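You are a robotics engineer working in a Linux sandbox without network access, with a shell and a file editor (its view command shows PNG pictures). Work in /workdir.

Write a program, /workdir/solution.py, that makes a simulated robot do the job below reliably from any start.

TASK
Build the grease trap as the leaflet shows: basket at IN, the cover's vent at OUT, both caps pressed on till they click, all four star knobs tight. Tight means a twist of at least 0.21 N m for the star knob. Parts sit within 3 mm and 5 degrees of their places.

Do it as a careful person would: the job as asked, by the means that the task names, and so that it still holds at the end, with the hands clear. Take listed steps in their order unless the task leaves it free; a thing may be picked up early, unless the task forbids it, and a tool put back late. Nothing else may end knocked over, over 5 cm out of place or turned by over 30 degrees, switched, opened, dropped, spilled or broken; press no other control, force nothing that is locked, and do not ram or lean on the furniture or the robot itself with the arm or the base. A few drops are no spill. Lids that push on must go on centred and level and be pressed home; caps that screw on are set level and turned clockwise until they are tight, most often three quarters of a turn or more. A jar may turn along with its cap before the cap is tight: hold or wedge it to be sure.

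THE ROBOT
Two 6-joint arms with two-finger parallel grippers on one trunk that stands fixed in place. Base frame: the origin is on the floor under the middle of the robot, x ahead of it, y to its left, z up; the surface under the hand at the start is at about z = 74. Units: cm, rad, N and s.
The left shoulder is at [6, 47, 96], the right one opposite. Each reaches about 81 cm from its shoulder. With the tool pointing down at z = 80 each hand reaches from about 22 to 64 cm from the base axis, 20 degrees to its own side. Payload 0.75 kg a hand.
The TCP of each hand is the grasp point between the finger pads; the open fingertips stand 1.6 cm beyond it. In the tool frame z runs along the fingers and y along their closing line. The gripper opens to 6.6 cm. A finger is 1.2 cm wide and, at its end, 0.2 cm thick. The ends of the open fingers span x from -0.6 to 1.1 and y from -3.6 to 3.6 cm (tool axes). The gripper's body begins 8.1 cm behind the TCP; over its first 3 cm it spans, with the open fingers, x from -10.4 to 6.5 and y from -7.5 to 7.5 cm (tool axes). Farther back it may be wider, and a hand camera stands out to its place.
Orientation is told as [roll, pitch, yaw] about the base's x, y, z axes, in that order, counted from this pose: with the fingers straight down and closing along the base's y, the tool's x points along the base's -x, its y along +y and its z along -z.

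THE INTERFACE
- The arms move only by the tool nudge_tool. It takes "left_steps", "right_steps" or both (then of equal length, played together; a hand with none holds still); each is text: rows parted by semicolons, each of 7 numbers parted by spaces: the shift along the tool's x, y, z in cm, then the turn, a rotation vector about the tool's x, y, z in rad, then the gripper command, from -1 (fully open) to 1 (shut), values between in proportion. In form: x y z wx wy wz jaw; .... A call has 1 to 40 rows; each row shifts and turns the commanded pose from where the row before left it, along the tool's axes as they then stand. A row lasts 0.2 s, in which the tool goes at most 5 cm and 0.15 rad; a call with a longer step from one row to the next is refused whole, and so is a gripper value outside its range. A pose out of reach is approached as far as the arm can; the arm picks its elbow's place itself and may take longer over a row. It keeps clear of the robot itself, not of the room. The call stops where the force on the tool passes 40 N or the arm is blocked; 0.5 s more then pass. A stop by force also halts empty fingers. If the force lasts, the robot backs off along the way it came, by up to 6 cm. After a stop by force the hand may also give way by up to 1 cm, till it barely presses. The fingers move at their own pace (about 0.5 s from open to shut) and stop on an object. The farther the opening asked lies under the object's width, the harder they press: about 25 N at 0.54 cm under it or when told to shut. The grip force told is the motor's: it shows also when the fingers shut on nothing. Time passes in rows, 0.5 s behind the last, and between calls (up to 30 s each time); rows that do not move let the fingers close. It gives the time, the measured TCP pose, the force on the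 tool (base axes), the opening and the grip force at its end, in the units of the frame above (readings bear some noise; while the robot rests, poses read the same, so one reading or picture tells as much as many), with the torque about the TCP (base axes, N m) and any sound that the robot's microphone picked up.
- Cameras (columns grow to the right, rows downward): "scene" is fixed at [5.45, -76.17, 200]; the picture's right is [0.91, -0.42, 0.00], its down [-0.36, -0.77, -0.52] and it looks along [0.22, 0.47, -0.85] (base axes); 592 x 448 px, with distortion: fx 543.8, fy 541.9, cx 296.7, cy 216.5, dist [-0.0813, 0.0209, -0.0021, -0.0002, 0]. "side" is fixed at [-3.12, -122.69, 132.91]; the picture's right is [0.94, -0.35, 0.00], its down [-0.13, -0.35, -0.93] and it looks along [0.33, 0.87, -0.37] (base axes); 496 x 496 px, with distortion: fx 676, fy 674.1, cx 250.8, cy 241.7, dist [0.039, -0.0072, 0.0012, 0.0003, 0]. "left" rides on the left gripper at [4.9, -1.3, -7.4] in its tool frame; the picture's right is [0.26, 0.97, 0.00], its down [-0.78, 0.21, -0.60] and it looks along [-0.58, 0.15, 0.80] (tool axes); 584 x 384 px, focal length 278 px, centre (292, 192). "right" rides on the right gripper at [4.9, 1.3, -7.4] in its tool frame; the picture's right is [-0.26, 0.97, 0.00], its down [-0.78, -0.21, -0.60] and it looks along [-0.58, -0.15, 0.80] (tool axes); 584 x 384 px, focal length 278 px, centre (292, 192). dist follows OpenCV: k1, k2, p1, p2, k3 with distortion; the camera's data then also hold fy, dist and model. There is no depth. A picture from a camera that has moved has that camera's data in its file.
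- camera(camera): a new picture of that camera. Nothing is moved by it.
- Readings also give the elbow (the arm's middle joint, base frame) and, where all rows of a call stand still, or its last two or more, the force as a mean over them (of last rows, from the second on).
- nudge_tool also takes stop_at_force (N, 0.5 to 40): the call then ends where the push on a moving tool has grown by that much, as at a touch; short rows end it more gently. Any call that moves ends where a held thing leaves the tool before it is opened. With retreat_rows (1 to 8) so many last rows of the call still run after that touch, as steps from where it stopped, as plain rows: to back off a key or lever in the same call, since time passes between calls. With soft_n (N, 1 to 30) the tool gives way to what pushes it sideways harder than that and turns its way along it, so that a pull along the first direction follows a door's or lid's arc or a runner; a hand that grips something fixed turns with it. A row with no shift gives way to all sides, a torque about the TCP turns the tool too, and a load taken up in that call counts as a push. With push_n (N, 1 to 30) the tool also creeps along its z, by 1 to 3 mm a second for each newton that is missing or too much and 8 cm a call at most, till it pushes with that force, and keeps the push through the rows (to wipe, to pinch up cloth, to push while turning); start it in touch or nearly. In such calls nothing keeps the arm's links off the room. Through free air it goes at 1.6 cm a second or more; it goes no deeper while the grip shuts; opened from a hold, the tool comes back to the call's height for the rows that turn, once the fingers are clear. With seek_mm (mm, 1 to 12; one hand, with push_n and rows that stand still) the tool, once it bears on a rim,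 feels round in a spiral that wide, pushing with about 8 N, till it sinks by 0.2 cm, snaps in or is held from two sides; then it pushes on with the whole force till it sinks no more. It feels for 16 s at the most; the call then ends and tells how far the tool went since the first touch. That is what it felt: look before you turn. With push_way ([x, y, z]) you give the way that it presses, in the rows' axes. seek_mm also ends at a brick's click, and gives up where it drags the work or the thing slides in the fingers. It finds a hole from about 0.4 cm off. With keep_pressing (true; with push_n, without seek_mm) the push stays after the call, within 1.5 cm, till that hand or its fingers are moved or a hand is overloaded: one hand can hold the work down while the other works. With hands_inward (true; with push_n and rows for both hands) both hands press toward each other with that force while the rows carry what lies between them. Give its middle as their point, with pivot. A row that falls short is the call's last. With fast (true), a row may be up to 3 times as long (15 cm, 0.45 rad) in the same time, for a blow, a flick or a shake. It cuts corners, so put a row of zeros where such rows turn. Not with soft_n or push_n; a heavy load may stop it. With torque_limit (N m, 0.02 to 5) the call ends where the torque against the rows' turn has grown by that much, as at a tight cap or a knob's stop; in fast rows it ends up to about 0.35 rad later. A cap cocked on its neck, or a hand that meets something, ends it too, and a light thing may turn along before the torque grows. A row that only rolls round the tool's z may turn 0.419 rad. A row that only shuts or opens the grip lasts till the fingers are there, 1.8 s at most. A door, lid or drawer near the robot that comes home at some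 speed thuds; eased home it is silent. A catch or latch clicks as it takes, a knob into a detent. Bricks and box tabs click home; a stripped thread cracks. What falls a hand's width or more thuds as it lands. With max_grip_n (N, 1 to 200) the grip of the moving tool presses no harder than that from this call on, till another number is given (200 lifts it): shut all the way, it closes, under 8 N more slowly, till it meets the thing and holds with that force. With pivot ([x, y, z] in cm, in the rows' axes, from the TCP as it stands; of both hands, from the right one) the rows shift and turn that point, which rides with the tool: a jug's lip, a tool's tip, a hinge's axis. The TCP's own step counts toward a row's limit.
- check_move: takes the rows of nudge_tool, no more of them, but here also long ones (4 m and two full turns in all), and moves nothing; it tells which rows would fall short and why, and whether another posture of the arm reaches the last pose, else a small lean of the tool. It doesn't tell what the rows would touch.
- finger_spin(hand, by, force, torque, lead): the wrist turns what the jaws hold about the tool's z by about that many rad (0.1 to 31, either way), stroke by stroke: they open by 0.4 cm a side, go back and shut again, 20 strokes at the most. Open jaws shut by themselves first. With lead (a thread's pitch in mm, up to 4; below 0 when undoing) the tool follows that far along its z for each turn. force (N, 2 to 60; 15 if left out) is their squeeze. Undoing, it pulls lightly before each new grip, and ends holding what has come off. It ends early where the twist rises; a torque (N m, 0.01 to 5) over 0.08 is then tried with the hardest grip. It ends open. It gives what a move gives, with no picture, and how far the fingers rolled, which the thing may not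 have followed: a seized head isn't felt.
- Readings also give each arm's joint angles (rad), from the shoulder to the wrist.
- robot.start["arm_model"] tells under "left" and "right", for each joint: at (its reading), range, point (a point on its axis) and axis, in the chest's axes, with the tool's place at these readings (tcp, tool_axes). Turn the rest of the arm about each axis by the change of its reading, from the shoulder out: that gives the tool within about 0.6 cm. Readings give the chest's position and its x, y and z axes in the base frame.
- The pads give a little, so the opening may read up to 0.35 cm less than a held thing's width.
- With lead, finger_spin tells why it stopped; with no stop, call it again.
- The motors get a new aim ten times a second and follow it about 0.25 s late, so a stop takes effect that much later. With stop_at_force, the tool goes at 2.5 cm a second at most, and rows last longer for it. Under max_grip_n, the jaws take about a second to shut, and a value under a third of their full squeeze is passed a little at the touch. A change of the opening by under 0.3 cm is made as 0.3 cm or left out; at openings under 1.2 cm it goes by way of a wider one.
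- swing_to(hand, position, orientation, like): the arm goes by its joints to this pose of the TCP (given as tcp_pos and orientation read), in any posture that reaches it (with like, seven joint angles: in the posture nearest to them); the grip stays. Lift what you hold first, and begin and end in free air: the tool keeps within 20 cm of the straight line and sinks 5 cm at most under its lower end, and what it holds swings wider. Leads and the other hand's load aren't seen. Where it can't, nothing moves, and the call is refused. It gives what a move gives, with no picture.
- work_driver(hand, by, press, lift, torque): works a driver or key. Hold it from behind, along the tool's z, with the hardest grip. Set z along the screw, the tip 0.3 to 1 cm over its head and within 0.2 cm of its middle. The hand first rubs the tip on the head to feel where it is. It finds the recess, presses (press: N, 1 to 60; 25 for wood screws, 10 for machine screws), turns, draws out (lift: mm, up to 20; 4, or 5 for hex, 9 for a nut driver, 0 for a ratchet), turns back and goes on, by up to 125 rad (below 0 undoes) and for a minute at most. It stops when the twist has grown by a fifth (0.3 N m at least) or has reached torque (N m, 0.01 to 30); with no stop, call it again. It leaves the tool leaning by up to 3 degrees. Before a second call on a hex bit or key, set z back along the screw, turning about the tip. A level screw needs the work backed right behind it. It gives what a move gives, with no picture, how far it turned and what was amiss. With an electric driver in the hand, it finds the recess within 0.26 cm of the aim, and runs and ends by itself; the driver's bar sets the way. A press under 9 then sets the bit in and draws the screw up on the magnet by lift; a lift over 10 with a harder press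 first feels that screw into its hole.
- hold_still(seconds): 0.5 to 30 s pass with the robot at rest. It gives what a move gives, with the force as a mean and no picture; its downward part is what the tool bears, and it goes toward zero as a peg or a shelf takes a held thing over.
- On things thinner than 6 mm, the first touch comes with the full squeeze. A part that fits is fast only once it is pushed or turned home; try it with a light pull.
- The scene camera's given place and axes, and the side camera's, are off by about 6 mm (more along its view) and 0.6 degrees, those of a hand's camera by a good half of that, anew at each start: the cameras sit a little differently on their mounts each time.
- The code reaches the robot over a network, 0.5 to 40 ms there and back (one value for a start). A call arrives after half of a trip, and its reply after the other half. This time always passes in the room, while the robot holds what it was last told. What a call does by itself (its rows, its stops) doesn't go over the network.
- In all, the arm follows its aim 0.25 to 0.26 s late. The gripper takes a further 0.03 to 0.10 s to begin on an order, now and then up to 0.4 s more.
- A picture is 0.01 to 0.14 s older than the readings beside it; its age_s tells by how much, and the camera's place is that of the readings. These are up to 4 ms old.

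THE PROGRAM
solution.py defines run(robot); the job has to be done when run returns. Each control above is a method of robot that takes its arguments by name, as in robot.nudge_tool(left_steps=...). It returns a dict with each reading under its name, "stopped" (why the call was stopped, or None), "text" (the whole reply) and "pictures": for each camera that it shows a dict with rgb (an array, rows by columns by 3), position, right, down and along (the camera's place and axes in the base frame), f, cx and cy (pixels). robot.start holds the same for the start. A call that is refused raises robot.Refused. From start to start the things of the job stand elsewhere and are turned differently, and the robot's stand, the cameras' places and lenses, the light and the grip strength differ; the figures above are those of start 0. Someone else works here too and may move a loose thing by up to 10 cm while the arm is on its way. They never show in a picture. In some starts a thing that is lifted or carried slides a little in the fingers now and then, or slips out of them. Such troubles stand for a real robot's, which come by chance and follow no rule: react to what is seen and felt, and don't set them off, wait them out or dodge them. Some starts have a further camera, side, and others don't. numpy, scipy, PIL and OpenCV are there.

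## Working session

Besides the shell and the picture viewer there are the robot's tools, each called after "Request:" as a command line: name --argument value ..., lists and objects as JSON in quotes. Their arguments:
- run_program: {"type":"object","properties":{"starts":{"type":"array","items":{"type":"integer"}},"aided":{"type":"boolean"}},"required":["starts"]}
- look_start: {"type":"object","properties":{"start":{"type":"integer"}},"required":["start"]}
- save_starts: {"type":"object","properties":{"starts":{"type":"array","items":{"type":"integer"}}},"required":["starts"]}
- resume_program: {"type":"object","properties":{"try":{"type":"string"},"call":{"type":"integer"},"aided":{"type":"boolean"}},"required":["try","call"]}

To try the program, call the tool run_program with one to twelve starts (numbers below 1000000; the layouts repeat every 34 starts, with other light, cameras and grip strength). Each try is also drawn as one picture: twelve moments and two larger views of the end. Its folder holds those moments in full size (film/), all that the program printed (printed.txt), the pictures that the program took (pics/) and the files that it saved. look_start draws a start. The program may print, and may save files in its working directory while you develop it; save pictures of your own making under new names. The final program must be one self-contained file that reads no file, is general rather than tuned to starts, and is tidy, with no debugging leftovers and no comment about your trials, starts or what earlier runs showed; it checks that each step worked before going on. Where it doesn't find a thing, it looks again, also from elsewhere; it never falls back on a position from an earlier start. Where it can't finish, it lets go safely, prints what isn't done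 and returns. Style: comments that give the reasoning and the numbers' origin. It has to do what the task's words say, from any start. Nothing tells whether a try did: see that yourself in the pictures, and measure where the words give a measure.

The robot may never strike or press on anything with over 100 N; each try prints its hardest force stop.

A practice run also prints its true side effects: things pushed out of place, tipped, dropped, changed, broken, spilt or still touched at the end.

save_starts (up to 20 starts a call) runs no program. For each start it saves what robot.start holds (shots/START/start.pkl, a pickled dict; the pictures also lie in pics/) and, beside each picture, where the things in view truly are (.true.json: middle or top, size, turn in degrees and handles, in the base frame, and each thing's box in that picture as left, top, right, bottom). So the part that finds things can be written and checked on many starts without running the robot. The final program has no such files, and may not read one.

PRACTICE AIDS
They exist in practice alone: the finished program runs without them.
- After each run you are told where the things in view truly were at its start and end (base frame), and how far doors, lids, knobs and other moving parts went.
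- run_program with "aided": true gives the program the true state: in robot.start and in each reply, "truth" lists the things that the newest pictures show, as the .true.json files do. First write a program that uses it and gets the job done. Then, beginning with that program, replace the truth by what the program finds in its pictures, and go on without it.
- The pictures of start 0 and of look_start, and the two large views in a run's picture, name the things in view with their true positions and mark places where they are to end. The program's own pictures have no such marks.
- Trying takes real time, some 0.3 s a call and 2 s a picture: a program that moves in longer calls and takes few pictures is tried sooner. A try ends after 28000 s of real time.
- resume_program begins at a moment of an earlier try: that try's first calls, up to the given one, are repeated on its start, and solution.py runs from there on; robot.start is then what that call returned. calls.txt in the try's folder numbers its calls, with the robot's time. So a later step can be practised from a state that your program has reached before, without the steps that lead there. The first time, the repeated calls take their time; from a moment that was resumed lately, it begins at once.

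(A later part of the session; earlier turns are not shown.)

```bash
cd /workdir && cat dev/m9_plan.py dev/ma_station.py
```

```text
from m8_world import *
# ======================================================================================
# Planning: which grasp serves both where a part lies and where it has to go, and where the tank should stand.
# ======================================================================================
BACK = 4.5                                      # the hand comes in and leaves along its fingers, from this far
LEANEST = 58 * DEG                              # a hand that leans farther comes too near the table


class Step:
    """A part and its seat in the tank's frame. Counted from there upward, it first meets its guides at `mouth`
    and is clear of the tank at `clear`. A knob is turned clockwise by `twist` to start its thread."""

    def __init__(self, name, x, y, z, mouth, clear, twist=0.0):
        self.name, self.seat, self.mouth, self.clear = name, shift(x, y, z), mouth, clear
        self.turns = [np.eye(4), turn(-twist * Z)] if twist else [np.eye(4)]
        count = 12 if twist else KINDS[name].turns
        self.seats = np.array([self.seat @ turn(Z * k * 2 * np.pi / count) for k in range(count)])


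# In the leaflet's order.
STEPS = [Step("basket", CRADLE, 0, 0.2, 12.6, 14.3),
         *(Step(name, x, 0, 0.2, 12.6, 15.0) for name, x in zip(("weir plate", "scum plate") * 2, SLOTS)),
         Step("inlet pipe", -NOTCH, 0, 6.2, 6.6, 8.4), Step("outlet tee", NOTCH, 0, 6.2, 6.6, 13.0),
         Step("rodding cap", VENT, 0, 10.1, 0.7, 4.0), Step("cover", 0, 0, RIM, 1.4, 3.5),
         *(Step("star knob", x, y, RIM + LID, 0.9, 2.8, twist=0.6) for x, y in STUDS),
         Step("vent cap", VENT, 0, RIM + 0.85, 1.0, 2.8)]


def pinches(points, closings, along, width, most, beyond=(0.0,), cost=0.0):
    """Grasps that close on a point along one of these axes. The fingers point `along`, leaned by up to `most`
    degrees round the closing axis, and the point lies so many cm beyond the TCP. The first of each is best."""
    grasps = []
    for point, closing, lean, depth, s in product(points, closings, np.arange(-most, most + 1, 7.5), beyond, BOTH):
        z = rot(closing * lean * DEG) @ along
        grasps.append((frame(np.c_[np.cross(s * closing, z), s * closing, z], point - depth * z), width,
                       cost + 0.06 * norm(np.subtract(point, points[0])) + 0.6 * abs(depth - beyond[0])))
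    return grasps


def bar_pinches(points, across, width, height, beyond):
    """Grasps on a level bar. For more reach the hand may roll round the bar and pinch it corner to corner."""
    rolls = [(roll, rot(np.cross(across, Z) * roll)) for roll in np.array([0, -10, 10, -20, 20, -30, 30]) * DEG]
    return [grasp for roll, R in rolls
            for grasp in pinches(points, [R @ across], R @ -Z, width * np.cos(roll) + height * abs(np.sin(roll)),
                                 45, [beyond], 2.5 * abs(roll))]


def round_z(count, start=0.0):
    return [rot(Z * (start + k * np.pi / count)) @ X for k in range(count)]


class Grasps:
    """Tool poses in a part's frame, with the width that the fingers meet and what speaks against each."""

    def __init__(self, name, grasps, spare=1.5):
        poses, widths, costs = (np.array(column) for column in zip(*grasps))
        openings = np.minimum(widths + spare, OPEN)
        balls = np.array([placed(hand_balls(opening), pose) for opening, pose in zip(openings, poses)])
        gaps = -SHAPES[name].depth(balls[..., :3].reshape(-1, 3)).reshape(len(poses), -1) - balls[..., 3]
        free = gaps.min(1) > 0.2                # the open hand has to fit round the part itself
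        self.poses, self.widths, self.costs, self.openings, self.balls = (
            a[free] for a in (poses, widths, costs, openings, balls))


TOP_EDGE = pinches([(0, y, 11.3) for y in (0, -2, 2, -4, 4)], [X], -Z, 0.4, 45, [0.2])
GRASPS = {
    "tank": Grasps("tank", [grasp for x, y in product(BOTH, BOTH)
                            for grasp in pinches([(x * NOTCH, y * 4.9, 11.6)], [X], -Z, 0.3, 30, [0.2])], 1.8),
    "closed tank": Grasps("closed tank", bar_pinches([(0, 0, RIM + 3.5)], Y, 1.36, 1.05, 0.0)),
    "basket": Grasps("basket", bar_pinches([(0, y, 11.25) for y in (0, -2, 2)], X, 1.2, 1.1, 0.3)
                     + pinches([(0, s * 5.35, 8.0) for s in BOTH], [Y], -Z, 0.3, 135, [0.6], 0.5)),
    "weir plate": Grasps("weir plate", TOP_EDGE, 1.4),
    "scum plate": Grasps("scum plate", TOP_EDGE, 1.4),
    "inlet pipe": Grasps("inlet pipe", pinches([(0, y, 5.5) for y in (0, -1, 1)], [X], -Z, 1.1, 45, [0.7, 1.0])
                         + pinches([(x, 0, 2.6) for x in (-1.8, 1.8)], [Y], -Z, 3.2, 180, [0.3, 0.9], 0.6)),
    "outlet tee": Grasps("outlet tee",
                         pinches([(RISER, 0, z) for z in (2.6, 3.6, 1.0)], [Y], -Z, 3.2, 180, [0.2, 0.8])
                         + pinches([(0, y, 5.5) for y in (0, -1.6, 1.6)], [X], -Z, 1.1, 90, [0.7])
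                         + pinches([(RISER, 0, z) for z in (-1.0, -3.0)], round_z(8), -Z, 3.2, 180, [0.5], 0.3)),
    # A small part that has tumbled is taken from the side or from below.
    "rodding cap": Grasps("rodding cap", pinches([(0, 0, 1.55)], round_z(6), -Z, 3.66, 105, [0.9, 1.15])
                          + pinches([(0, 0, 1.1)], round_z(6), Z, 3.66, 45, [1.15])),
    "vent cap": Grasps("vent cap", pinches([(0, 0, 0.95)], round_z(6), -Z, 2.84, 105, [0.9, 1.1, 1.3])
                       + pinches([(0, 0, 0.55)], round_z(6), Z, 2.84, 45, [1.2])),
    # A hand that leans by more than 23 degrees finds the stud poorly.
    "star knob": Grasps("star knob", [
        (pose, width, cost + np.clip(12 * (0.92 + pose[2, 2]), 0, 2.2)) for pose, width, cost in
        pinches([(0, 0, 1.1)], round_z(3, np.pi / 6), -Z, 2.75, 45, [0.8, 1.0, 1.2])
        + pinches([(0, 0, 0.75)], round_z(3), Z, 3.0, 135, [1.25], 0.3)]),
    "cover": Grasps("cover", bar_pinches([(0.1, 0, 3.5)], Y, 1.36, 1.05, 0.0)),
}


class Planner(World):
    def grasp_costs(self, arm, thing, poses, rise, chosen=None):
        """For a thing at each of these poses, the cost of each grasp as far as the arm's reach decides:
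        it has to come in along the fingers and to rise this far. Infinite where it cannot."""
        grasps = GRASPS[thing.name]
        tools = poses[:, None] @ grasps.poses[slice(None) if chosen is None else chosen]
        lean = np.arccos(np.clip(-tools[..., 2, 2], -1, 1))
        costs = np.full(lean.shape, np.inf)
        steep = lean < LEANEST
        tools = tools[steep]
        margin = np.min([arm.margin(T) for T in (tools, tools @ shift(-BACK * Z), shift(rise * Z) @ tools)], 0)
        costs[steep] = np.where(margin > 0.02, 0.9 * lean[steep] ** 2 + 2.5 * np.maximum(0.3 - margin, 0)
                                + 0.04 * np.abs(arm.joints(tools)[:, 5]), np.inf)
        return costs

    def crowding(self, thing, pose, chosen, others):
        """What it costs that the open hand comes near to other things in these grasps; infinite if it meets one."""
        grasps = GRASPS[thing.name]
        balls = placed(grasps.balls[chosen].reshape(-1, 4), pose).reshape(len(chosen), -1, 4)
        back = np.pad(-(pose @ grasps.poses[chosen])[:, None, :3, 2], ((0, 0), (0, 0), (0, 1)))
        gaps = self.gaps(np.concatenate([balls + cm * back for cm in (0, 1.5, BACK)], 1), others)
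        least = gaps.min(1)
        return np.where(least > 0.08, 12 * (np.maximum(1 - gaps, 0) ** 2).mean(1) + 2 * np.maximum(0.5 - least, 0), np.inf)

    def usable(self, arm, thing, poses, rise, chosen=None):
        """The whole cost of each grasp for the thing at each of these poses."""
        costs, others = self.grasp_costs(arm, thing, poses, rise, chosen), self.others(thing)
        index = np.arange(costs.shape[1]) if chosen is None else np.asarray(chosen)
        for pose, row in zip(poses, costs):
            reached = np.flatnonzero(np.isfinite(row))
            if len(reached):
                row[reached] += self.crowding(thing, pose, index[reached], others)
        return costs

    def rise_for(self, thing):
        """How far a thing has to be lifted to come free."""
        heights = np.arange(1.5, 15, 1.0)
        gaps = self.gaps(placed(thing.kind.balls, np.array([shift(h * Z) @ thing.pose for h in heights])),
                         self.others(thing)).min(1)
        return heights[np.argmax(gaps > min(0.9, gaps.max() - 0.01))]

    def own_costs(self, thing):
        """What speaks against each grasp in itself, and for being like one that has failed."""
        grasps = GRASPS[thing.name]
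        return grasps.costs + sum(1.5 * np.exp(-np.linalg.norm(grasps.poses - grasps.poses[k], axis=(1, 2)) ** 2 / 2)
                                  for k in thing.misses)

    def choose(self, step, without=()):
        """The loose part for a step that is easiest to take."""
        def cost(thing):
            return min((self.usable(arm, thing, thing.pose[None], 3.0)[0] + self.own_costs(thing)).min()
                       for arm in self.arms)

        loose = [thing for thing in self.named(step.name) if thing not in without]
        return min(loose, key=cost) if len(loose) > 1 else loose[0]

    def plan(self, thing, step):
        """The next move of a part: (arm, grasp, pose to put it at, whether that is its seat in the tank).
        Where no grasp serves at both ends, the part is first set down so that it can be taken anew."""
        own, goals, best = self.own_costs(thing), self.tank.pose @ step.seats, (np.inf,)
        takes = {arm: self.usable(arm, thing, thing.pose[None], self.rise_for(thing))[0] + own for arm in self.arms}
        puts = {arm: 1.5 * np.max([self.usable(arm, thing, goals @ way, step.clear) for way in step.turns], 0)
                for arm in self.arms}
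        for arm in self.arms:
            costs = takes[arm] + puts[arm]
            goal, grasp = np.unravel_index(np.argmin(costs), costs.shape)
            best = min(best, (costs[goal, grasp], arm, grasp, goals[goal], True), key=lambda plan: plan[0])
        if best[0] > 2.6 and "plate" not in thing.name:             # a plate does not stand by itself
            best = min(best, self.plan_stop(thing, takes, {arm: puts[arm].min(0) + own for arm in self.arms}),
                       key=lambda plan: plan[0])
        if best[0] > 14:
            raise Setback(f"no grasp reaches the {thing.name} and its place")
        return best[1:]

    def resting_places(self, thing, turns=1):
        """Poses in which a thing would lie steadily: on the table, on one board or on the cover.
        Of those that are the same after 1 / turns of a turn, only one is given."""
        kind, others, rests = thing.kind, self.others(thing), [np.eye(4)]
        if thing.name == "outlet tee":
            rests = [rest for rest in kind.rests if abs(tilt_of(rest) - 58 * DEG) < 0.04 or abs(rest[2, 1]) > 0.9]
        elif kind.shape.radius < 3 and tilt_of(thing.pose) > 1:     # on its side, as a step toward standing
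            rests += [shift(kind.shape.half[1] * Z) @ turn(s * np.pi / 2 * X) for s in BOTH]
        turned = np.array([turn(Z * yaw) @ rest for rest in rests
                           for yaw in np.arange(0, 2 * np.pi / turns - 0.01, np.pi / 6)])
        pitch = 3.0 if kind.shape.radius > 3 or len(rests) > 1 else 2.0
        poses = []
        for support in [None, *self.named("rack", "board", "closed tank")]:
            if support:
                top = support.shape.solids[0].corners.max(0)
                cells = np.mgrid[-top[0]:top[0]:pitch, -top[1]:top[1]:pitch, top[2]:top[2] + 1]
                spots = apply(support.pose, cells.reshape(3, -1).T)
            else:
                spots = np.mgrid[25:62:pitch, -60:60:pitch, TABLE:TABLE + 1].reshape(3, -1).T
            for spot in spots:
                at = shift(spot) @ turned
                points = placed(kind.balls, at)[..., :3] - spot
                feet = spot + np.where(points[..., 2:] < 0.4, points, 0) * (0.2 if thing.name == "cover" else 1)
                if support:
                    inside = (top[:2] - np.abs(apply(inv(support.pose), feet)[..., :2])).min(-1)
                else:
                    inside = np.min([self.on_table(feet), *(-board.shape.depth(
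                        apply(inv(board.pose), feet + 0.4 * Z).reshape(-1, 3)).reshape(len(at), -1)
                        for board in self.named("rack", "board"))], 0)
                poses += list(at[inside.min(1) > 1.0])
        poses = np.array(poses)
        balls = placed(kind.balls, poses)       # its underside is raised, so that the support does not count
        balls[..., 2] = np.maximum(balls[..., 2], balls[..., 2].min(1, keepdims=True) + 1.5)
        return poses[self.gaps(balls, others).min(1) > 1.3]

    def place_near(self, arm, wanted):
        """Where to set the held thing down: as wanted, unless it has shifted in the fingers too far for that."""
        def spare(poses):
            tools = poses @ inv(arm.hold)
            gaps = self.gaps(placed(hand_balls(arm.opening + 1.4), tools), self.others(arm.held)).min(-1)
            return np.min([arm.margin(tools), arm.margin(shift(3 * Z) @ tools), gaps + 0.25], 0)

        if "plate" in arm.held.name or spare(wanted[None])[0] > -0.08:
            return wanted
        places = self.resting_places(arm.held)
        ways = np.linalg.norm((places - wanted)[:, :3] * [5, 5, 5, 1], axis=(1, 2))
        places = places[np.argsort(ways)[:1500]]
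        return places[np.argmax(np.minimum(spare(places), 0.2))] if len(places) else wanted

    def on_table(self, points):
        """How far points lie inside the part of the table that is known for sure: where things have lain."""
        return -(points[..., :2] @ self.table[:, :2].T + self.table[:, 2]).max(-1)

    def plan_stop(self, thing, takes, puts):
        """The best place to set a thing down between a grasp that takes it and one that builds it in."""
        everywhere, best = self.resting_places(thing, thing.kind.turns if tilt_of(thing.pose) < 0.2 else 1), (np.inf,)
        for up, first, second in product(np.unique(everywhere[:, 2, :3].round(3) + 0.0, axis=0), takes, puts):
            places = everywhere[everywhere[:, 2, :3] @ up > 0.998]
            steep = -GRASPS[thing.name].poses[:, :3, 2] @ up > np.cos(LEANEST)
            pairs = [(arm, costs, [k for k in np.argsort(costs) if steep[k] and costs[k] < np.inf][:60])
                     for arm, costs in ((first, takes[first]), (second, puts[second]))]
            if not all(chosen for _, _, chosen in pairs):
                continue
            hopes = sum((self.grasp_costs(arm, thing, places, 3.0, chosen) + costs[chosen]).min(1)
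                        for arm, costs, chosen in pairs) + 0.01 * np.linalg.norm(places[:, :3, 3] - thing.middle, axis=1)
            for k in np.argsort(hopes)[:40]:
                if hopes[k] + 1.0 < best[0]:
                    down, on = (self.usable(arm, thing, places[[k]], 3.0, chosen)[0] + costs[chosen]
                                for arm, costs, chosen in pairs)
                    best = min(best, (down.min() + on.min() + 1.0, first, pairs[0][2][np.argmin(down)], places[k], False),
                               key=lambda plan: plan[0])
        return best
from m9_plan import *
# ======================================================================================
# Stations. Neither arm reaches all over the tank from above, so the tank is drawn to where they do.
# ======================================================================================
UPRIGHT_REACH = 56.5                            # from the shoulder, for a hand that turns a knob without leaning


def level_poses(places):
    """Poses on the table for rows of x, y and yaw."""
    poses = np.tile(np.eye(4), (len(places), 1, 1))
    poses[:, :3, :3] = Rotation.from_rotvec(np.outer(places[:, 2], Z)).as_matrix()
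    poses[:, :3, 3] = np.c_[places[:, :2], np.full(len(places), STAND)]
    return poses


def place_of(T):
    return np.array([T[0, 3], T[1, 3], yaw_of(T)])


def haul(a, b):
    """How far the tank's ends travel between places."""
    return np.linalg.norm((b - a)[..., :2], axis=-1) + 13 * np.abs(wrap((b - a)[..., 2]))


class Stations(Planner):
    def leeway(self, places):
        """How far the tank at these places is from meeting a loose thing, or from leaving the table."""
        points = np.vstack([apply(thing.pose, thing.kind.balls[:, :3]) for thing in self.things
                            if thing is not self.tank and thing.seat is None])
        points = points[np.abs(points[:, 1]) < 36]
        half = np.c_[np.where(points[:, 2] > TABLE + 6, 15.6, 13), np.where(points[:, 2] > TABLE + 11, 9.9, 8)]
        poses = level_poses(places)
        gaps = [(np.abs((points - part[:, None, :3, 3]) @ part[:, :3, :2]) - half).max(2).min(1)
                for part in np.array_split(poses, len(poses) // 200 + 1)]
        feet = placed(np.array([(x * 13, y * 8, 0, 0) for x, y in product(BOTH, BOTH)], float), poses)
        return np.minimum(np.concatenate(gaps) - 1.2, self.on_table(feet).min(1) + 1.0)

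    def rate_stations(self):
        """List the places where the tank can stand, and what each step would cost with the tank there."""
        places = np.mgrid[33:60:1.5, -14:17:1.5, -np.pi:np.pi - 0.01:np.pi / 18].reshape(3, -1).T
        self.stations = places[self.leeway(places) > 0]
        things = []
        for step in STEPS:
            things.append(self.choose(step, things))
        self.station_costs = np.array([self.rate(thing, step) for thing, step in zip(things, STEPS)]).T

    def rate(self, thing, step):
        poses = level_poses(self.stations)
        grasps, turns, seats = GRASPS[thing.name], thing.kind.turns, poses @ step.seat
        reach = np.min([np.linalg.norm(seats[:, :2, 3] - arm.shoulder[:2], axis=1) for arm in self.arms], 0)
        turning = (thing.name == "star knob") * np.interp(reach - UPRIGHT_REACH, (-2, 0, 0.1), (0, 0.3, 3.0))
        if thing.built_in:
            return 4 * turning
        alike = np.array([thing.pose @ turn(Z * k * 2 * np.pi / turns) for k in range(turns)])
        own = grasps.costs + self.crowding(thing, self.tank.pose @ step.seat, np.arange(len(grasps.costs)),
                                           [(self.tank.shape, self.tank.pose)])
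        fitting, best = np.flatnonzero(own < own.min() + (0.01 if turns > 2 else 2)), np.inf
        for arm in self.arms:
            takes = self.usable(arm, thing, alike, self.rise_for(thing)).min(0)
            # A part can be set down and taken anew, but there is little room for that where both arms reach.
            detour = np.inf if "plate" in thing.name else 2.5 if np.isfinite(takes).any() and thing.name != "cover" else 5
            takes = own[fitting] + np.minimum(takes[fitting], detour)
            good = np.argsort(takes)[:80]
            puts = np.vstack([self.grasp_costs(arm, thing, part, step.clear, fitting[good])
                              for part in np.array_split(seats, 8)])
            best = np.minimum(best, (1.5 * puts + takes[good]).min(1))
        beside = (np.abs(((thing.middle - poses[:, :3, 3])[:, None] @ poses[:, :3, :2])[:, 0]) - (13, 9.9)).max(1)
        best += 0.1 * np.maximum(9 - beside, 0) * (thing.middle[2] < TABLE + 8)        # the hand needs room by the part
        return np.minimum(best + turning, 12)

    def best_station(self, costs):
        """Where the tank should go for steps with these costs, with at most one more move to come; None to stay."""
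        def effort(a, b):
            return 1.3 + 0.03 * haul(a, b)

        places, here, totals = self.stations, place_of(self.tank.pose), costs.sum(1)
        for k in range(1, costs.shape[1]):
            tails = costs[:, k:].sum(1)
            later = np.argsort(tails)[:30]
            totals = np.minimum(totals, costs[:, :k].sum(1) + (effort(places[:, None], places[later]) + tails[later]).min(1))
        nearest, best = np.argmin(haul(here, places)), np.argmin(totals + effort(here, places))
        if haul(here, places[nearest]) > 3 or totals[best] + effort(here, places[best]) < totals[nearest]:
            return places[best]

    def station_for(self, thing, step, test):
        """The best station for a part's step at which the test raises no setback; None if the tank is there."""
        costs, here = self.station_costs[:, STEPS.index(step):].copy(), self.tank.pose
        costs[:, 0] = self.rate(thing, step)
        for _ in range(8):
            goal = self.best_station(costs)
            self.set_tank(here if goal is None else level_poses(goal[None])[0])
            try:
                test()
                return goal
            except Setback as setback:
                costs[haul(place_of(self.tank.pose), self.stations) < 6, 0] += 8
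                reason = setback
            finally:
                self.set_tank(here)
        raise reason

    def way_to(self, goal):
        """Places of the tank, a cm apart, that lead to the goal: straight, or with a turn at a roomy spot."""
        here, ways = place_of(self.tank.pose), []
        for angle in wrap(goal[2] - here[2]) + np.array([-2 * np.pi, 0, 2 * np.pi]):
            end = np.r_[goal[:2], here[2] + angle]
            spots = np.mgrid[38:57:2.0, -10:13:2.0].reshape(2, -1).T
            if abs(angle) < 4.5:
                ways += [[here, end]] + [[here, np.r_[spot, here[2]], np.r_[spot, end[2]], end] for spot in spots]

        def filled(corners, every):
            return np.vstack([here, *(np.linspace(a, b, int(norm((b - a) * [1, 1, 13]) / every) + 2)[1:]
                                      for a, b in zip(corners, corners[1:]))])

        def cost(places):
            return (np.linalg.norm(np.diff(places, axis=0) * [1, 1, 13], axis=1).sum()
                    + 30 * np.maximum(0.5 - self.leeway(places), 0).sum())

        def strain(places):
            own = GRASPS[self.tank.name].costs
            best = np.min([self.grasp_costs(arm, self.tank, level_poses(places), 0) + own for arm in self.arms], (0, 2))
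            return 6 * np.clip(best - 0.7, 0, 4).sum()

        costs, best = [cost(filled(corners, 2.5)) for corners in ways], (np.inf,)
        for k in np.argsort(costs):
            if costs[k] < best[0]:
                best = min(best, (costs[k] + strain(filled(ways[k], 2.5)), k))
        return filled(ways[best[1]], 1.0)

    def best_pinch(self, places):
        """The arm and grasp that draw the tank farthest along these places, and through how many of them."""
        thing, poses, best = self.tank, level_poses(places), (-np.inf,)
        loose = [(other.shape, other.pose) for other in self.things if other is not thing and other.seat is None]
        # A pinch bears little torque. The table's friction acts on the tank as on a ring of 8 cm radius.
        drag = unit(np.gradient(places, axis=0) * [1, 1, 8])
        levers = (poses[:, None] @ GRASPS[thing.name].poses)[..., :2, 3] - places[:, None, :2]
        torques = np.abs(8 * drag[:, 2:] - levers[..., 0] * drag[:, 1:2] + levers[..., 1] * drag[:, :1])
        for arm in self.arms:
            first = self.usable(arm, thing, poses[:1], 0)[0] + self.own_costs(thing)
            chosen = np.flatnonzero(np.isfinite(first))
            if len(chosen):
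                costs = self.grasp_costs(arm, thing, poses, 0, chosen) + 0.06 * torques[:, chosen]
                costs += [self.crowding(thing, pose, chosen, loose) for pose in poses]
                # Each cm gained is worth a little, and arriving saves a new grasp.
                worth = (0.06 * np.arange(len(poses)) + (np.arange(len(poses)) == len(poses) - 1))[:, None]
                worth = worth - np.maximum.accumulate(costs) - 0.3 * first[chosen]
                worth[:min(3, len(poses) - 1)] = -np.inf
                last, k = np.unravel_index(np.argmax(worth), worth.shape)
                best = max(best, (worth[last, k], arm, chosen[k], last + 1), key=lambda pinch: pinch[0])
        if best[0] == -np.inf:
            raise Setback(f"neither hand can draw the {thing.name} on")
        return best[1:]
```

```bash
cd /workdir && cat dev/mb_handle.py dev/md_knob.py
```

```text
from ma_station import *
# ======================================================================================
# Handling: locating a thing closely, taking it, drawing it along and setting it down.
# ======================================================================================
SEEN = 0.36                                     # right fits find 0.42 to 0.8 of the edges, wrong ones under 0.3
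TANK_SEEN = 0.31                                # many of the tank's edges lie in its shade


class Handler(Stations):
    def free_arms(self):
        return [arm for arm in self.arms if not arm.held]

    def close_views(self, thing):
        """Two pictures of where a thing should be, 30 degrees apart, from as near as shows all of it."""
        spot = thing.middle
        arm = min(self.free_arms(), key=lambda arm: norm(spot - arm.shoulder))
        distance = min(15 + 1.5 * thing.shape.radius, 35)
        self.make_way(arm, spot)
        first = self.look_down(arm, spot, distance, thing)
        return [first, self.look_down(arm, spot, distance, thing, first)]

    def floors(self, thing):
        """The heights at which a thing may lie."""
        on_cover = self.tank.name == "closed tank" and thing is not self.tank
        return [LYING] + [self.tank.pose[2, 3] + RIM + LID] * on_cover

    def besides(self, thing):
        """The things that stay where they are if this one is moved."""
        return self.others(thing, *(other for other in self.things if thing is self.tank and other.seat is not None))

    def recognise(self, thing, views, hint):
        """Set a thing's pose from pictures that show it about where the hint says. False if they do not."""
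        near, small = apply(hint, thing.shape.middle), thing.shape.radius < 3
        found = fit(thing.shape, hint, spread(0.5, 0.4, 2, 3), views, self.others(thing))
        others, floor = self.besides(thing), min(self.floors(thing), key=lambda floor: abs(floor - near[2]))
        if not found or found.share < 0.45 or small:        # small things fit almost anywhere, and either way up
            found = (find(thing.kind, views, others, near, hint, floor)
                     or find(thing.kind, views[::-1], others, near, None, floor) or found)
        if not found or found.share < (0.55 if small else TANK_SEEN if thing is self.tank else SEEN):
            return False
        # What lies about level does so exactly, unless the pictures clearly say otherwise.
        if tilt_of(found.pose) < 12 * DEG:
            loose, upright = (fit(thing.shape, T, spread(0.3, 0.3, tilt, 5), views, others) for T, tilt in (
                (found.pose, 3), (flat(*found.pose[:3, 3], yaw_of(found.pose)), 0.2)))
            found = upright if upright and loose and upright.score > 0.85 * loose.score else found
        self.set_pose(thing, found.pose)
        return True

    def locate(self, thing):
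        """Look at a thing where it should be; if it is not there, search the table from there outward."""
        if self.recognise(thing, self.close_views(thing), thing.pose):
            return
        last = thing.pose
        for view in self.sweep(self.free_arms(), thing.middle):
            for floor in self.floors(thing):
                found = find(thing.kind, [view], self.besides(thing), floor=floor)
                if found:
                    self.set_pose(thing, found.pose)
                    if self.recognise(thing, self.close_views(thing), thing.pose):
                        return
                    self.set_pose(thing, last)
        raise Setback(f"the {thing.name} is nowhere to be seen")

    def take(self, arm, thing, grasp):
        """Close the fingers on a thing, after a last look from just behind the grasp."""
        grasps = GRASPS[thing.name]
        grip, width = grasps.poses[grasp], grasps.widths[grasp]
        thing.misses.append(grasp)              # till it has worked
        self.make_way(arm, thing.middle)
        arm.jaw = grasps.openings[grasp]
        self.go(arm, thing.pose @ grip @ shift(-BACK * Z))
        found = fit(thing.shape, thing.pose, spread(0.2, 0.06, 0.5, 1.5), [self.picture(arm)], self.others(thing))
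        if not found or found.share < 0.3:      # from so near a dark part shows few of its edges
            raise Setback(f"the {thing.name} is no longer where it was")
        if thing is self.tank:
            self.set_tank(found.pose)
        else:
            thing.pose = found.pose
        tool = thing.pose @ grip
        arrived = arm.move(tool @ shift(-3.2 * Z), tool, pace=1.3)
        if arrived:
            arm.settle(tool, 0.12)
            arm.grip(0.0)
        if not arrived or not max(width - 0.45, 0.12) < arm.opening < width + 0.45:
            opening = arm.opening
            self.release(arm)
            raise Setback(f"the fingers missed the {thing.name}: they stand {opening:.1f} cm apart")
        thing.misses.pop()
        arm.held, arm.hold, arm.width, thing.seat = thing, inv(arm.tool) @ thing.pose, arm.opening, None
        arm.hold[1, 3] -= apply(arm.hold, grip[:3, 3])[1]           # the fingers draw it to their middle

    def lift(self, arm):
        """Raise the held thing till it is free, as far as the arm reaches."""
        if not arm.move_toward(shift(self.rise_for(arm.held) * Z) @ arm.tool, pace=1.3) or not arm.still_holds():
            raise Setback(f"the {arm.held.name} did not come up")

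    def release(self, arm):
        """Open the fingers by 0.7 cm a side, or by twice that if there is room, and draw them back."""
        arm.ease()
        thing, others, arm.held = arm.held, self.others(), None
        if thing:
            self.set_pose(thing, level(thing.pose, STAND) if thing is self.tank else thing.pose)
        narrow, wide = np.minimum(arm.opening + np.array([1.4, 2.8]), OPEN)
        arm.grip(wide if self.gaps(placed(hand_balls(wide), arm.tool), others).min() > 0.4 else narrow)
        arm.move_toward(arm.tool @ shift(-BACK * Z), pace=1.5)

    def drag(self, goal):
        """Draw the tank to a station by an end wall or the cover's handle, with as many grasps as that needs."""
        tank = self.tank
        for hauls in range(0 if goal is None else 9):
            self.locate(tank)
            if haul(place_of(tank.pose), goal) < max(1.5, hauls) or hauls == 8:
                return
            places = self.way_to(goal)
            arm, grasp, count = self.best_pinch(places)
            self.go(self.other(arm), PARKED)
            self.take(arm, tank, grasp)
            poses = shift((tank.pose[2, 3] - STAND) * Z) @ level_poses(places[1:count])
            tools = poses @ inv(level(tank.pose, tank.pose[2, 3])) @ arm.tool
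            if arm.follow(arm.joints(tools), pace=1.5):
                arm.settle(tools[-1], 0.3)
            self.release(arm)
from mc_insert import *
# ======================================================================================
# Star knobs: about five turns of 1 mm each, in strokes as long as the arm's reach allows.
# ======================================================================================
LOBE = np.pi / 3
PITCH = 0.1
ACROSS = 2.74                                   # the knob's width over two flats
WIDE = 5.2                                      # opened so far, the fingers pass a cm outside the lobes
# Twists in N m, beyond the wrist's friction. 0.21 is asked; the mean of two readings is good to 0.02.
TIGHT, ENOUGH = 0.31, 0.255
# Grips across two flats, in the frame of a knob that is home. The first turns about the hand's last joint alone.
# The second has the fingers' middle, which lies beside the TCP, on the flats, and so bears 0.1 N m more.
SPINNING = frame(DOWN, 2.35 * Z)
WRENCHING = frame(DOWN, 2.15 * Z) @ shift(-0.48 * X)


def stroke_range(world, knob):
    """The arm, and the turns of its hand (from, down to) through which it can go. The hand has to stand
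    upright: then only its last joint moves, whereas the play of the large ones would drag the tank about."""
    angles, best = np.arange(0, 4 * np.pi, 5 * DEG), (-np.inf,)
    axis = world.tank.pose @ shift(*knob.seat[:2, 3], RIM + LID)
    tools = np.array([axis @ turn(angle * Z) @ SPINNING for angle in angles])
    for arm in world.arms:
        free = (arm.margin(tools) > 0.04) & (arm.margin(tools @ shift(-3 * Z)) > -0.1)
        free[free] = world.gaps(placed(hand_balls(WIDE), tools[free]), world.others(knob)).min(1, initial=3) > 0.1
        for first, last in np.flatnonzero(np.diff(np.r_[0, free, 0])).reshape(-1, 2):
            if (last - first) * 5 * DEG > 2 * LOBE:
                worth = min((last - first) * 5 * DEG, 5.5) + arm.margin(tools[(first + last) // 2])
                best = max(best, (worth, arm, angles[last - 1], angles[first]), key=lambda way: way[0])
    if len(best) == 1:
        raise Setback("neither hand can turn the knob there")
    return best[1:]


class Screwing:
    """A started knob's way down its stud."""

    def __init__(self, world, knob):
        self.world, self.knob, self.stud = world, knob, knob.seat[:2, 3]
        self.arm, self.first, self.last = stroke_range(world, knob)
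        self.bias, self.frictions = np.zeros(3), []

    def tool(self, angle, grip):
        return shift(self.bias) @ self.world.tank.pose @ shift(*self.stud, RIM + LID) @ turn(angle * Z) @ grip

    def arc(self, a, b, grip):
        """Going clockwise the hand presses with a few newtons, which keeps the thread engaged."""
        return self.arm.joints(np.array([shift(-0.3 * Z * (b < a)) @ self.tool(angle, grip)
                                         for angle in np.linspace(a, b, int(abs(b - a) / 0.1) + 2)[1:]]))

    def flats(self):
        """The hand's turn at which a stroke begins."""
        return self.first - (self.first - yaw_of(self.knob.seat)) % LOBE

    def twist(self):
        """The torque against a clockwise turn of the hand, with the friction of its last joint."""
        return -self.arm.torque @ self.arm.read[:3, 2]

    def see(self):
        """Follow the tank, which wanders a little with each stroke, and see how the knob stands on its stud."""
        world, knob, views = self.world, self.knob, [self.world.picture(self.arm)]
        world.register(views)
        fits = [fit(knob.shape, knob.pose @ turn(k * LOBE / 3 * Z), spread(0.15, 0.2, 0.5, 7), views, world.others(knob))
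                for k in range(3)]
        found = max(filter(None, fits), key=lambda found: found.score, default=None)
        seen = found and inv(world.tank.pose) @ found.pose
        if not found or found.share < 0.27 or norm(seen[:2, 3] - self.stud) > 0.5:
            knob.built_in = False
            raise Setback("the knob is not seen on its stud")
        knob.seat = flat(*self.stud, seen[2, 3], yaw_of(seen))
        world.set_tank(world.tank.pose @ shift(*(seen[:2, 3] - self.stud), 0))

    def close(self, grip):
        """Take hold of the knob; returns the hand's turn."""
        arm, angle = self.arm, self.flats()
        if arm.margin(self.tool((self.first + self.last) / 2, grip)) < -0.05:
            raise Setback("the tank has wandered out of reach")
        arm.settle(self.tool(angle, grip), 0.15)
        arm.grip(0.0)
        if not 2.5 < arm.opening < 3.2:
            raise Setback("the fingers missed the knob")
        return angle

    def go_back(self, angle):
        """Let go after a stroke that began at this turn of the hand, and wind the hand back."""
        arm, knob, before = self.arm, self.knob, self.knob.middle
        now = angle + 0.3 - (0.3 + yaw_of(inv(self.tool(angle, SPINNING)) @ arm.tool)) % (2 * np.pi)
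        knob.seat = flat(*self.stud, knob.seat[2, 3] - PITCH * (angle - now) / (2 * np.pi), now)
        arm.grip(WIDE)
        arm.follow(self.arc(now, max(self.flats(), now), SPINNING), pace=3.2)
        self.see()
        # Where the hand has drawn the knob, there its true middle is: aim the other way by as much.
        self.bias = np.clip(self.bias - 0.6 * (knob.middle - before) * [1, 1, 0], -0.35, 0.35)

    def spin(self):
        """One long stroke. False if the knob has begun to bear."""
        angle = self.close(SPINNING)
        free = self.arm.follow(self.arc(angle, self.last, SPINNING), pace=3.2, bound=True, torque_limit=0.15)
        if free:                                # the reading is all friction then
            self.frictions.append(self.twist())
        self.go_back(angle)
        return free

    def wrench(self):
        """Turn on in small steps, each good for 0.035 N m, and return the highest twist reached. The fingers may
        first slide for up to 8 steps, till they lie flat on the knob. If the twist stops growing after that,
        the tank turns along or they slide off again, and more would only do harm."""
        arm, angle = self.arm, self.close(WRENCHING)
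        friction = np.median(self.frictions) if len(self.frictions) > 2 else 0.13
        twists, means, bearing = [0.0], [], []
        for now in angle - 0.06 * np.arange(20):
            arm.follow(self.arc(now, now - 0.06, WRENCHING), pace=1.0, bound=True)
            twists.append(self.twist() - friction)
            means.append(np.mean(twists[-2:]))
            if bearing or arm.opening < ACROSS + 0.03 or len(means) > 8:
                bearing.append(means[-1])
            stalled = max(bearing, default=0) > 0.15 and np.argmax(bearing) < len(bearing) - 3
            if means[-1] > TIGHT or stalled or arm.opening < ACROSS - 0.12:
                break
        self.go_back(angle)
        return max(means)

    def finish(self):
        arm, twists = self.arm, []
        self.world.make_way(arm, self.knob.middle)
        arm.jaw = WIDE
        self.world.go(arm, self.tool(self.flats(), SPINNING) @ shift(-3 * Z))
        self.see()
        tool = self.tool(self.flats(), SPINNING)
        arm.move(tool @ shift(-3 * Z), tool, pace=1.2)
        for _ in range(int(70 / (self.first - self.last - LOBE))):          # the thread is 40 rad long
            if twists and twists[-1] > 0.12 or not self.spin():
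                twists.append(self.wrench())
                # Weak fingers may not get that far, but what several tries agree on needs less margin.
                if twists[-1] > ENOUGH or len(twists) > 2 and min(twists[-3:]) > 0.21:
                    return arm.move(arm.tool @ shift(-3 * Z), pace=1.5)
                if len(twists) > 5:
                    break
        raise Setback("the knob does not get tight")
```

```bash
cd /workdir && cat dev/m5_arm.py
```

```text
from m4_vision import *
from m3_parts import *
# ======================================================================================
# The arms. Lengths and ranges are those of robot.start["arm_model"], the hand's from its pictures.
# ======================================================================================
DOWN = np.diag([-1.0, 1.0, -1.0])               # the tool's axes at orientation [0, 0, 0]
UPPER_ARM, FOREARM, HAND, KINK = 30.58, 30.0, 20.0, 0.1958
# The joints: waist, shoulder, elbow, forearm roll, wrist pitch, hand roll. The limits keep clear of the stops,
# of the stretched elbow and of the straight wrist, where small moves of the tool need large ones of the joints.
LOWEST = np.array([-2.0, -1.6, KINK + 0.40, -2.3, 0.22, -2.92])
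HIGHEST = np.array([2.4, 1.14, 2.85, 2.3, 2.08, 2.92])
# Friction holds each joint this far (rad) behind its aim, as seen in slow moves to and fro.
PLAY = np.array([5.0, 11.8, 6.8, 2.3, 2.0, 4.5]) / 1000
STIFFNESS = np.array([100, 240, 200, 30, 110, 20])      # N m per rad, as seen in pressing on a board
OPEN = 6.6


def chain(side, q):
    """The tool's pose, and a point on and the way of each joint's axis; side is 1 for right, -1 for left."""
    waist = rot(Z * side * q[0])
    shoulder = np.array([6, -47 * side, 96.0])
    elbow = shoulder + waist @ [UPPER_ARM * np.sin(q[1] + KINK), 0, UPPER_ARM * np.cos(q[1] + KINK)]
    forearm = waist @ rot(Y * (q[1] + q[2])) @ rot(Z * side * q[3])
    wrist = elbow + FOREARM * forearm[:, 2]
    hand = forearm @ rot(Y * q[4]) @ rot(Z * side * q[5])
    axes = [side * Z, waist[:, 1], waist[:, 1], side * forearm[:, 2], forearm[:, 1], side * hand[:, 2]]
    return (frame(hand, wrist + HAND * hand[:, 2]), np.array([shoulder, shoulder, elbow, wrist, wrist, wrist]),
            np.array(axes))


def angles(side, T):
    """Joint angles, elbow up, for tool poses (..., 4, 4); beyond reach the elbow comes out straight."""
    wrist = T[..., :3, 3] - HAND * T[..., :3, 2] - [6, -47 * side, 96]
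    length = np.linalg.norm(wrist, axis=-1)
    waist = np.arctan2(wrist[..., 1], wrist[..., 0])
    lean = np.arctan2(np.hypot(wrist[..., 0], wrist[..., 1]), wrist[..., 2])
    upper, fore = (np.arccos(np.clip((a * a + length ** 2 - b * b) / (2 * a * length), -1, 1))
                   for a, b in ((UPPER_ARM, FOREARM), (FOREARM, UPPER_ARM)))
    c, s = np.cos(waist)[..., None], np.sin(waist)[..., None]
    out, across, up = c * T[..., 0, :3] + s * T[..., 1, :3], c * T[..., 1, :3] - s * T[..., 0, :3], T[..., 2, :3]
    c, s = np.cos(lean + fore)[..., None], np.sin(lean + fore)[..., None]
    under, along = c * out - s * up, s * out + c * up
    return np.stack([side * waist, lean - upper - KINK, upper + fore + KINK,
                     side * np.arctan2(across[..., 2], under[..., 2]), np.arccos(np.clip(along[..., 2], -1, 1)),
                     side * np.arctan2(along[..., 1], -along[..., 0])], -1)


def finger_outline(side, opening, z, x0, x1, inner, outer):
    return [(x, side * (opening / 2 + y), z) for x, y in ((x1, inner), (x1, outer), (x0, outer), (x0, inner))]


# Cross sections of a finger: z, x from and to, and its inner and outer face counted from the pad.
FINGER = ((1.59, -0.03, 0.98, 0, 0.11), (-3.0, -1.7, 1.85, 0.457, 2.24), (-4.3, -2.3, 2.4, 0.55, 2.95),
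          (-6.6, -2.65, 2.65, 0.7, 2.95))


def finger_solids(opening):
    return [Solid(finger_outline(s, opening, *a), finger_outline(s, opening, *b), drawn=False)
            for s in BOTH for a, b in zip(FINGER, FINGER[1:])]


def finger_tips(opening):
    """The tapered ends of the fingers, by which a hand's camera finds its own place on the hand."""
    solids = finger_solids(opening)[::3]
    return Shape(solids, 0.15, [line for s in solids for line in (*zip(*s.ends), s.ends[0][[0, 3]])])


def finger_balls():
    """The shut fingers as balls (x, y, z, radius), as wide at their ends as the pads are."""
    balls, z = [], 1.5
    sections = np.array(FINGER)[::-1].T
    while z > -7.5:
        x0, x1, inner, outer = (np.interp(z, sections[0], column) for column in sections[1:])
        x0, x1, r = min(x0, -0.6), max(x1, 1.1), max(outer - inner, 0.2) / 2
        balls += [(x, s * (inner + r), z, r) for s in BOTH
                  for x in np.linspace(x0 + r, x1 - r, int((x1 - x0) / max(2 * r, 0.45)) + 1)]
        z -= max(1.5 * r, 0.35)
    return np.array(balls)


FINGER_BALLS = finger_balls()
# Behind the fingers: their rail, the camera, the bracket opposite it, and the wrist.
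BODY_BALLS = np.array([(x, y, -10.0, 2.1) for x in (-1.3, 1.3) for y in np.linspace(-5.6, 5.6, 5)]
                      + [(4.7, y, z, 2.1) for y in (-1.5, 1.5) for z in (-8.4, -11.0)]
                      + [(x, y, -11.0, 2.9) for x in (-7.7, -4.5) for y in (-2.2, 2.2)] + [(-8, 0, -14, 3.3)]
                      + [(0, 0, z, 4.0) for z in (-13.5, -17.0, -20.5)])


def hand_balls(opening):
    return np.vstack([FINGER_BALLS + np.outer(np.sign(FINGER_BALLS[:, 1]), [0, opening / 2, 0, 0]), BODY_BALLS])


def placed(balls, poses):
    """Balls at each of these poses: (..., balls, 4)."""
    points = balls[:, :3] @ np.swapaxes(poses[..., :3, :3], -1, -2) + poses[..., None, :3, 3]
    return np.concatenate([points, np.broadcast_to(balls[:, 3:], points.shape[:-1] + (1,))], -1)


# Ways of looking: straight down and from up to 60 degrees aside, each in 16 rolls.
GAZES = np.array([frame(rot(lean * DEG * rot(Z * way) @ X) @ DOWN @ rot(Z * roll))
                  for lean, ways in ((0, 1), (15, 6), (30, 12), (45, 16), (60, 16))
                  for way in np.arange(ways) * 2 * np.pi / ways for roll in np.arange(16) * np.pi / 8])


class Arm:
    """One arm. The motors' readings are off by a few degrees, but by the same few all through a run:
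    with `offsets` added they give the true joint angles `q` and the true pose `tool`."""

    def __init__(self, robot, name):
        self.robot, self.name, self.side = robot, name, 1 if name == "right" else -1
        self.shoulder = np.array([6, -47 * self.side, 96.0])
        self.offsets, self.calibrated = np.zeros(6), False
        self.lag = np.zeros(6)                  # how far each joint's aim is ahead of the joint
        self.jaw = OPEN                         # the opening asked for
        self.held = self.hold = None            # the thing in the fingers, and its pose in the tool's frame
        self.width = 0.0                        # the opening at which the fingers met it
        self.clicked = False                    # whether a catch was heard since this was last reset
        self.note(robot.start)
        self.target = self.q
        self.told_mount = inv(self.read) @ View(robot.start["pictures"][name]).pose
        self.mount, self.cast = self.told_mount, np.zeros(3)

    def note(self, reply):
        self.reply = reply
        self.listen(reply)
        orientation = Rotation.from_euler("xyz", reply[self.name + "_orientation"]).as_matrix()
        self.read = frame(orientation @ DOWN, reply[self.name + "_tcp_pos"])
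        self.opening = reply[self.name + "_opening"]
        self.force, self.torque = (np.array(reply[self.name + key]) for key in ("_ft_force", "_torque"))

    def listen(self, reply):
        heard = " ".join(line for line in reply["text"].splitlines() if line.startswith("heard"))
        for sound in re.findall("snap|click|pop", heard):           # a cap pops as it comes off again
            self.clicked = sound != "pop"

    @property
    def q(self):
        return angles(self.side, self.read) + self.offsets

    @property
    def tool(self):
        return chain(self.side, self.q)[0]

    def joints(self, T):
        return angles(self.side, T)

    def margin(self, T):
        """How far (rad) the joints are from their limits at these poses; below 0 they are out of reach."""
        q = self.joints(T) - self.offsets
        return np.minimum(q - LOWEST, HIGHEST - q).min(-1)

    def viewpoints(self, spot, distance):
        """Tool poses in reach that show the spot between the fingertips, 11 degrees above the picture's middle."""
        poses = shift(spot) @ GAZES @ shift(-distance * Z) @ turn(-0.2 * X) @ inv(self.mount)
        return poses[self.margin(poses) > 0.1]

    def balls(self, path):
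        """The arm and what it holds, as balls, at each of these postures."""
        hand = hand_balls(self.opening if self.held else max(self.opening, self.jaw))
        if self.held:
            hand = np.vstack([hand, placed(self.held.kind.balls, self.hold)])
        tools, points, _ = zip(*(chain(self.side, q) for q in path))
        shares = np.linspace(0, 1, 5, endpoint=False)[:, None]
        links = [np.vstack([a + shares * (b - a) for a, b in (p[1:3], p[2:4])])[2:] for p in points]
        return np.concatenate([placed(hand, np.array(tools)), np.pad(links, ((0, 0), (0, 0), (0, 1)),
                                                                     constant_values=4.0)], 1)

    def picture(self):
        reply = self.robot.camera(camera=self.name)
        self.listen(reply)
        view = View(reply["pictures"][self.name])
        self.read = view.pose @ inv(self.told_mount)
        view.arm, view.read, view.opening, view.cast = self, self.read, self.opening, self.cast
        self.pose_view(view)
        return view

    def pose_view(self, view):
        """Give a picture of this arm its true camera pose, and blank out the fingers."""
        view.tool = chain(self.side, angles(self.side, view.read) + self.offsets)[0]
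        view.pose = view.tool @ self.mount
        view.free[:] = True
        view.blank([apply(view.tool, solid.corners) for solid in finger_solids(view.opening)], 3)

    def send(self, rows, **options):
        """Rows of shift and turn, at most 40 to a call, till one is stopped."""
        jaw = 1 - 2 * self.jaw / OPEN
        lines = [" ".join(f"{v:.5f}" for v in (*row, jaw)) for row in rows]
        for k in range(0, len(lines), 40):
            try:
                self.note(self.robot.nudge_tool(**{self.name + "_steps": ";".join(lines[k:k + 40])}, **options))
            except self.robot.Refused as refusal:
                raise Setback(f"a move was refused: {refusal}") from None
            if self.reply["stopped"]:
                self.take_stock()
                return False
        return True

    def wind_up(self, force, torque=(0, 0, 0)):
        """How far each joint's aim has to lead for the tool to exert this."""
        tool, points, axes = chain(self.side, self.q)
        return (np.cross(axes, tool[:3, 3] - points) @ force / 100 + axes @ torque) / STIFFNESS

    def take_stock(self):
        """Once the robot has shifted its aim by itself, only the motors' torques tell where that lies."""
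        lead = self.wind_up(-self.force, -self.torque)
        self.lag = np.clip(lead, -PLAY, PLAY)
        self.target = self.q + (lead - self.lag) * [1, 1, 1, 0, 1, 0]       # the rolls' torques are mostly noise

    def follow(self, path, pace=3.0, bound=False, **options):
        """Go through joint angles at `pace` cm a row. Each joint's aim leads by the play on the side it moves
        to; so the tool arrives within about a millimetre instead of a centimetre. A hand that is `bound` by
        what it touches goes on from its last target, else its push would add up. False if it was stopped."""
        start = self.target if bound else self.q
        path = np.array([start, *path])
        lags, last = [self.lag], start
        for q in path[1:]:
            moves = np.abs(q - last) > 0.0008           # half a step of the encoders
            lags.append(np.where(moves, np.sign(q - last) * PLAY, lags[-1]))
            last = np.where(moves, q, last)
        aims = path - self.offsets + lags
        # Time the rows by the larger of the tool's way and turn; the last ones slow down, so nothing overshoots.
        poses = [chain(self.side, q)[0] for q in aims]
        gaps = [max(norm(b[:3, 3] - a[:3, 3]) / pace, norm(rotvec(inv(a) @ b)) / (0.045 * pace), 1e-6)
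                for a, b in zip(poses, poses[1:])]
        times = np.r_[0, np.cumsum(gaps)]
        ends = [t for t in (0.45, times[-1] - 0.6, times[-1] - 0.15) if 0 < t < times[-1] > 1.2] + [times[-1]]
        if times[-1] > 1.2:
            ends = [*np.linspace(ends[0], ends[1], int(ends[1] - ends[0]) + 2), *ends[2:]]
        rows, pose = [], poses[0]
        for t in ends:
            aim = chain(self.side, [np.interp(t, times, column) for column in aims.T])[0]
            step = inv(pose) @ aim
            parts = int(max(norm(step[:3, 3]) / 4.9, norm(rotvec(step)) / 0.148)) + 1
            spin = rotvec(step) / parts
            rows += [np.r_[rot(-k * spin) @ step[:3, 3] / parts, spin] for k in range(parts)]
            pose = aim
        done = self.send(rows + [np.zeros(6)], **options)
        # A joint that has not stirred has taken up only as much play as its aim has moved.
        stuck = (np.abs(self.q - start) < 0.002) & (np.abs(path - start).max(0) < 0.02)
        if done:
            self.lag = np.clip(lags[-1] + stuck * (path[-1] - self.q), -PLAY, PLAY)
            self.target = path[-1] + lags[-1] - self.lag
        return done

    def move(self, *poses, bound=False, **options):
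        """Straight lines through these poses."""
        poses = lines_through(chain(self.side, self.target)[0] if bound else self.tool, *poses)
        if self.margin(poses[-1]) < -0.15:
            raise Setback(f"the {self.name} arm does not reach that far")
        return self.follow(self.joints(poses), bound=bound, **options)

    def move_toward(self, T, **options):
        """Go straight toward a pose, as far as the arm reaches."""
        poses = lines_through(self.tool, T, every=0.3)
        reached = poses[self.margin(poses) > -0.1]
        return not len(reached) or self.move(reached[-1], **options)

    def settle(self, T, within=0.08, point=(0, 0, 0)):
        """Correct the pose till this point of the tool is within so many cm of its place."""
        for _ in range(4):
            if norm(apply(self.tool, point) - apply(T, point)) < within and norm(rotvec(inv(T) @ self.tool)) < 0.01:
                break
            self.follow([self.joints(T)], pace=1.0)

    def push(self, force, **options):
        """Press straight down with this force."""
        lower = chain(self.side, self.joints(shift(-0.5 * Z) @ self.tool) - self.offsets)[0]
        self.send([np.zeros(6)] * 10, push_n=force, push_way=unit((inv(self.read) @ lower)[:3, 3]).tolist(), **options)
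        self.take_stock()

    def press_till_click(self):
        """Bear down ever harder, up to the 30 N that a push fit may need, and take the load off again. Each joint's
        aim leads by what its own share of the force winds it up; a straight way down would push sideways too."""
        start = self.tool
        for force in np.arange(6, 37, 5):
            if self.clicked:
                break
            q = self.joints(shift((self.tool - start)[2, 3] * Z) @ start)
            self.follow([q + self.wind_up(-force * Z)], pace=1.0, bound=True)
        self.ease()

    def ease(self):
        """Aim at where the hand is, so that it no longer presses on anything."""
        self.follow([self.q], pace=1.0, bound=True)

    def still_holds(self):
        return self.opening > max(0.6 * self.width, self.width - 0.8)

    def grip(self, opening):
        self.jaw = opening
        self.send([np.zeros(6)] * 2)


def lines_through(*poses, every=1.5):
    """Poses along straight lines through these, the first left out."""
    out = []
    for A, B in zip(poses, poses[1:]):
        step = step_to(A, B)
        n = int(max(norm(step[:3]) / every, norm(step[3:]) / (0.07 * every))) + 1
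        out += [moved(A, step * (k + 1) / n) for k in range(n)]
    return np.array(out)
```

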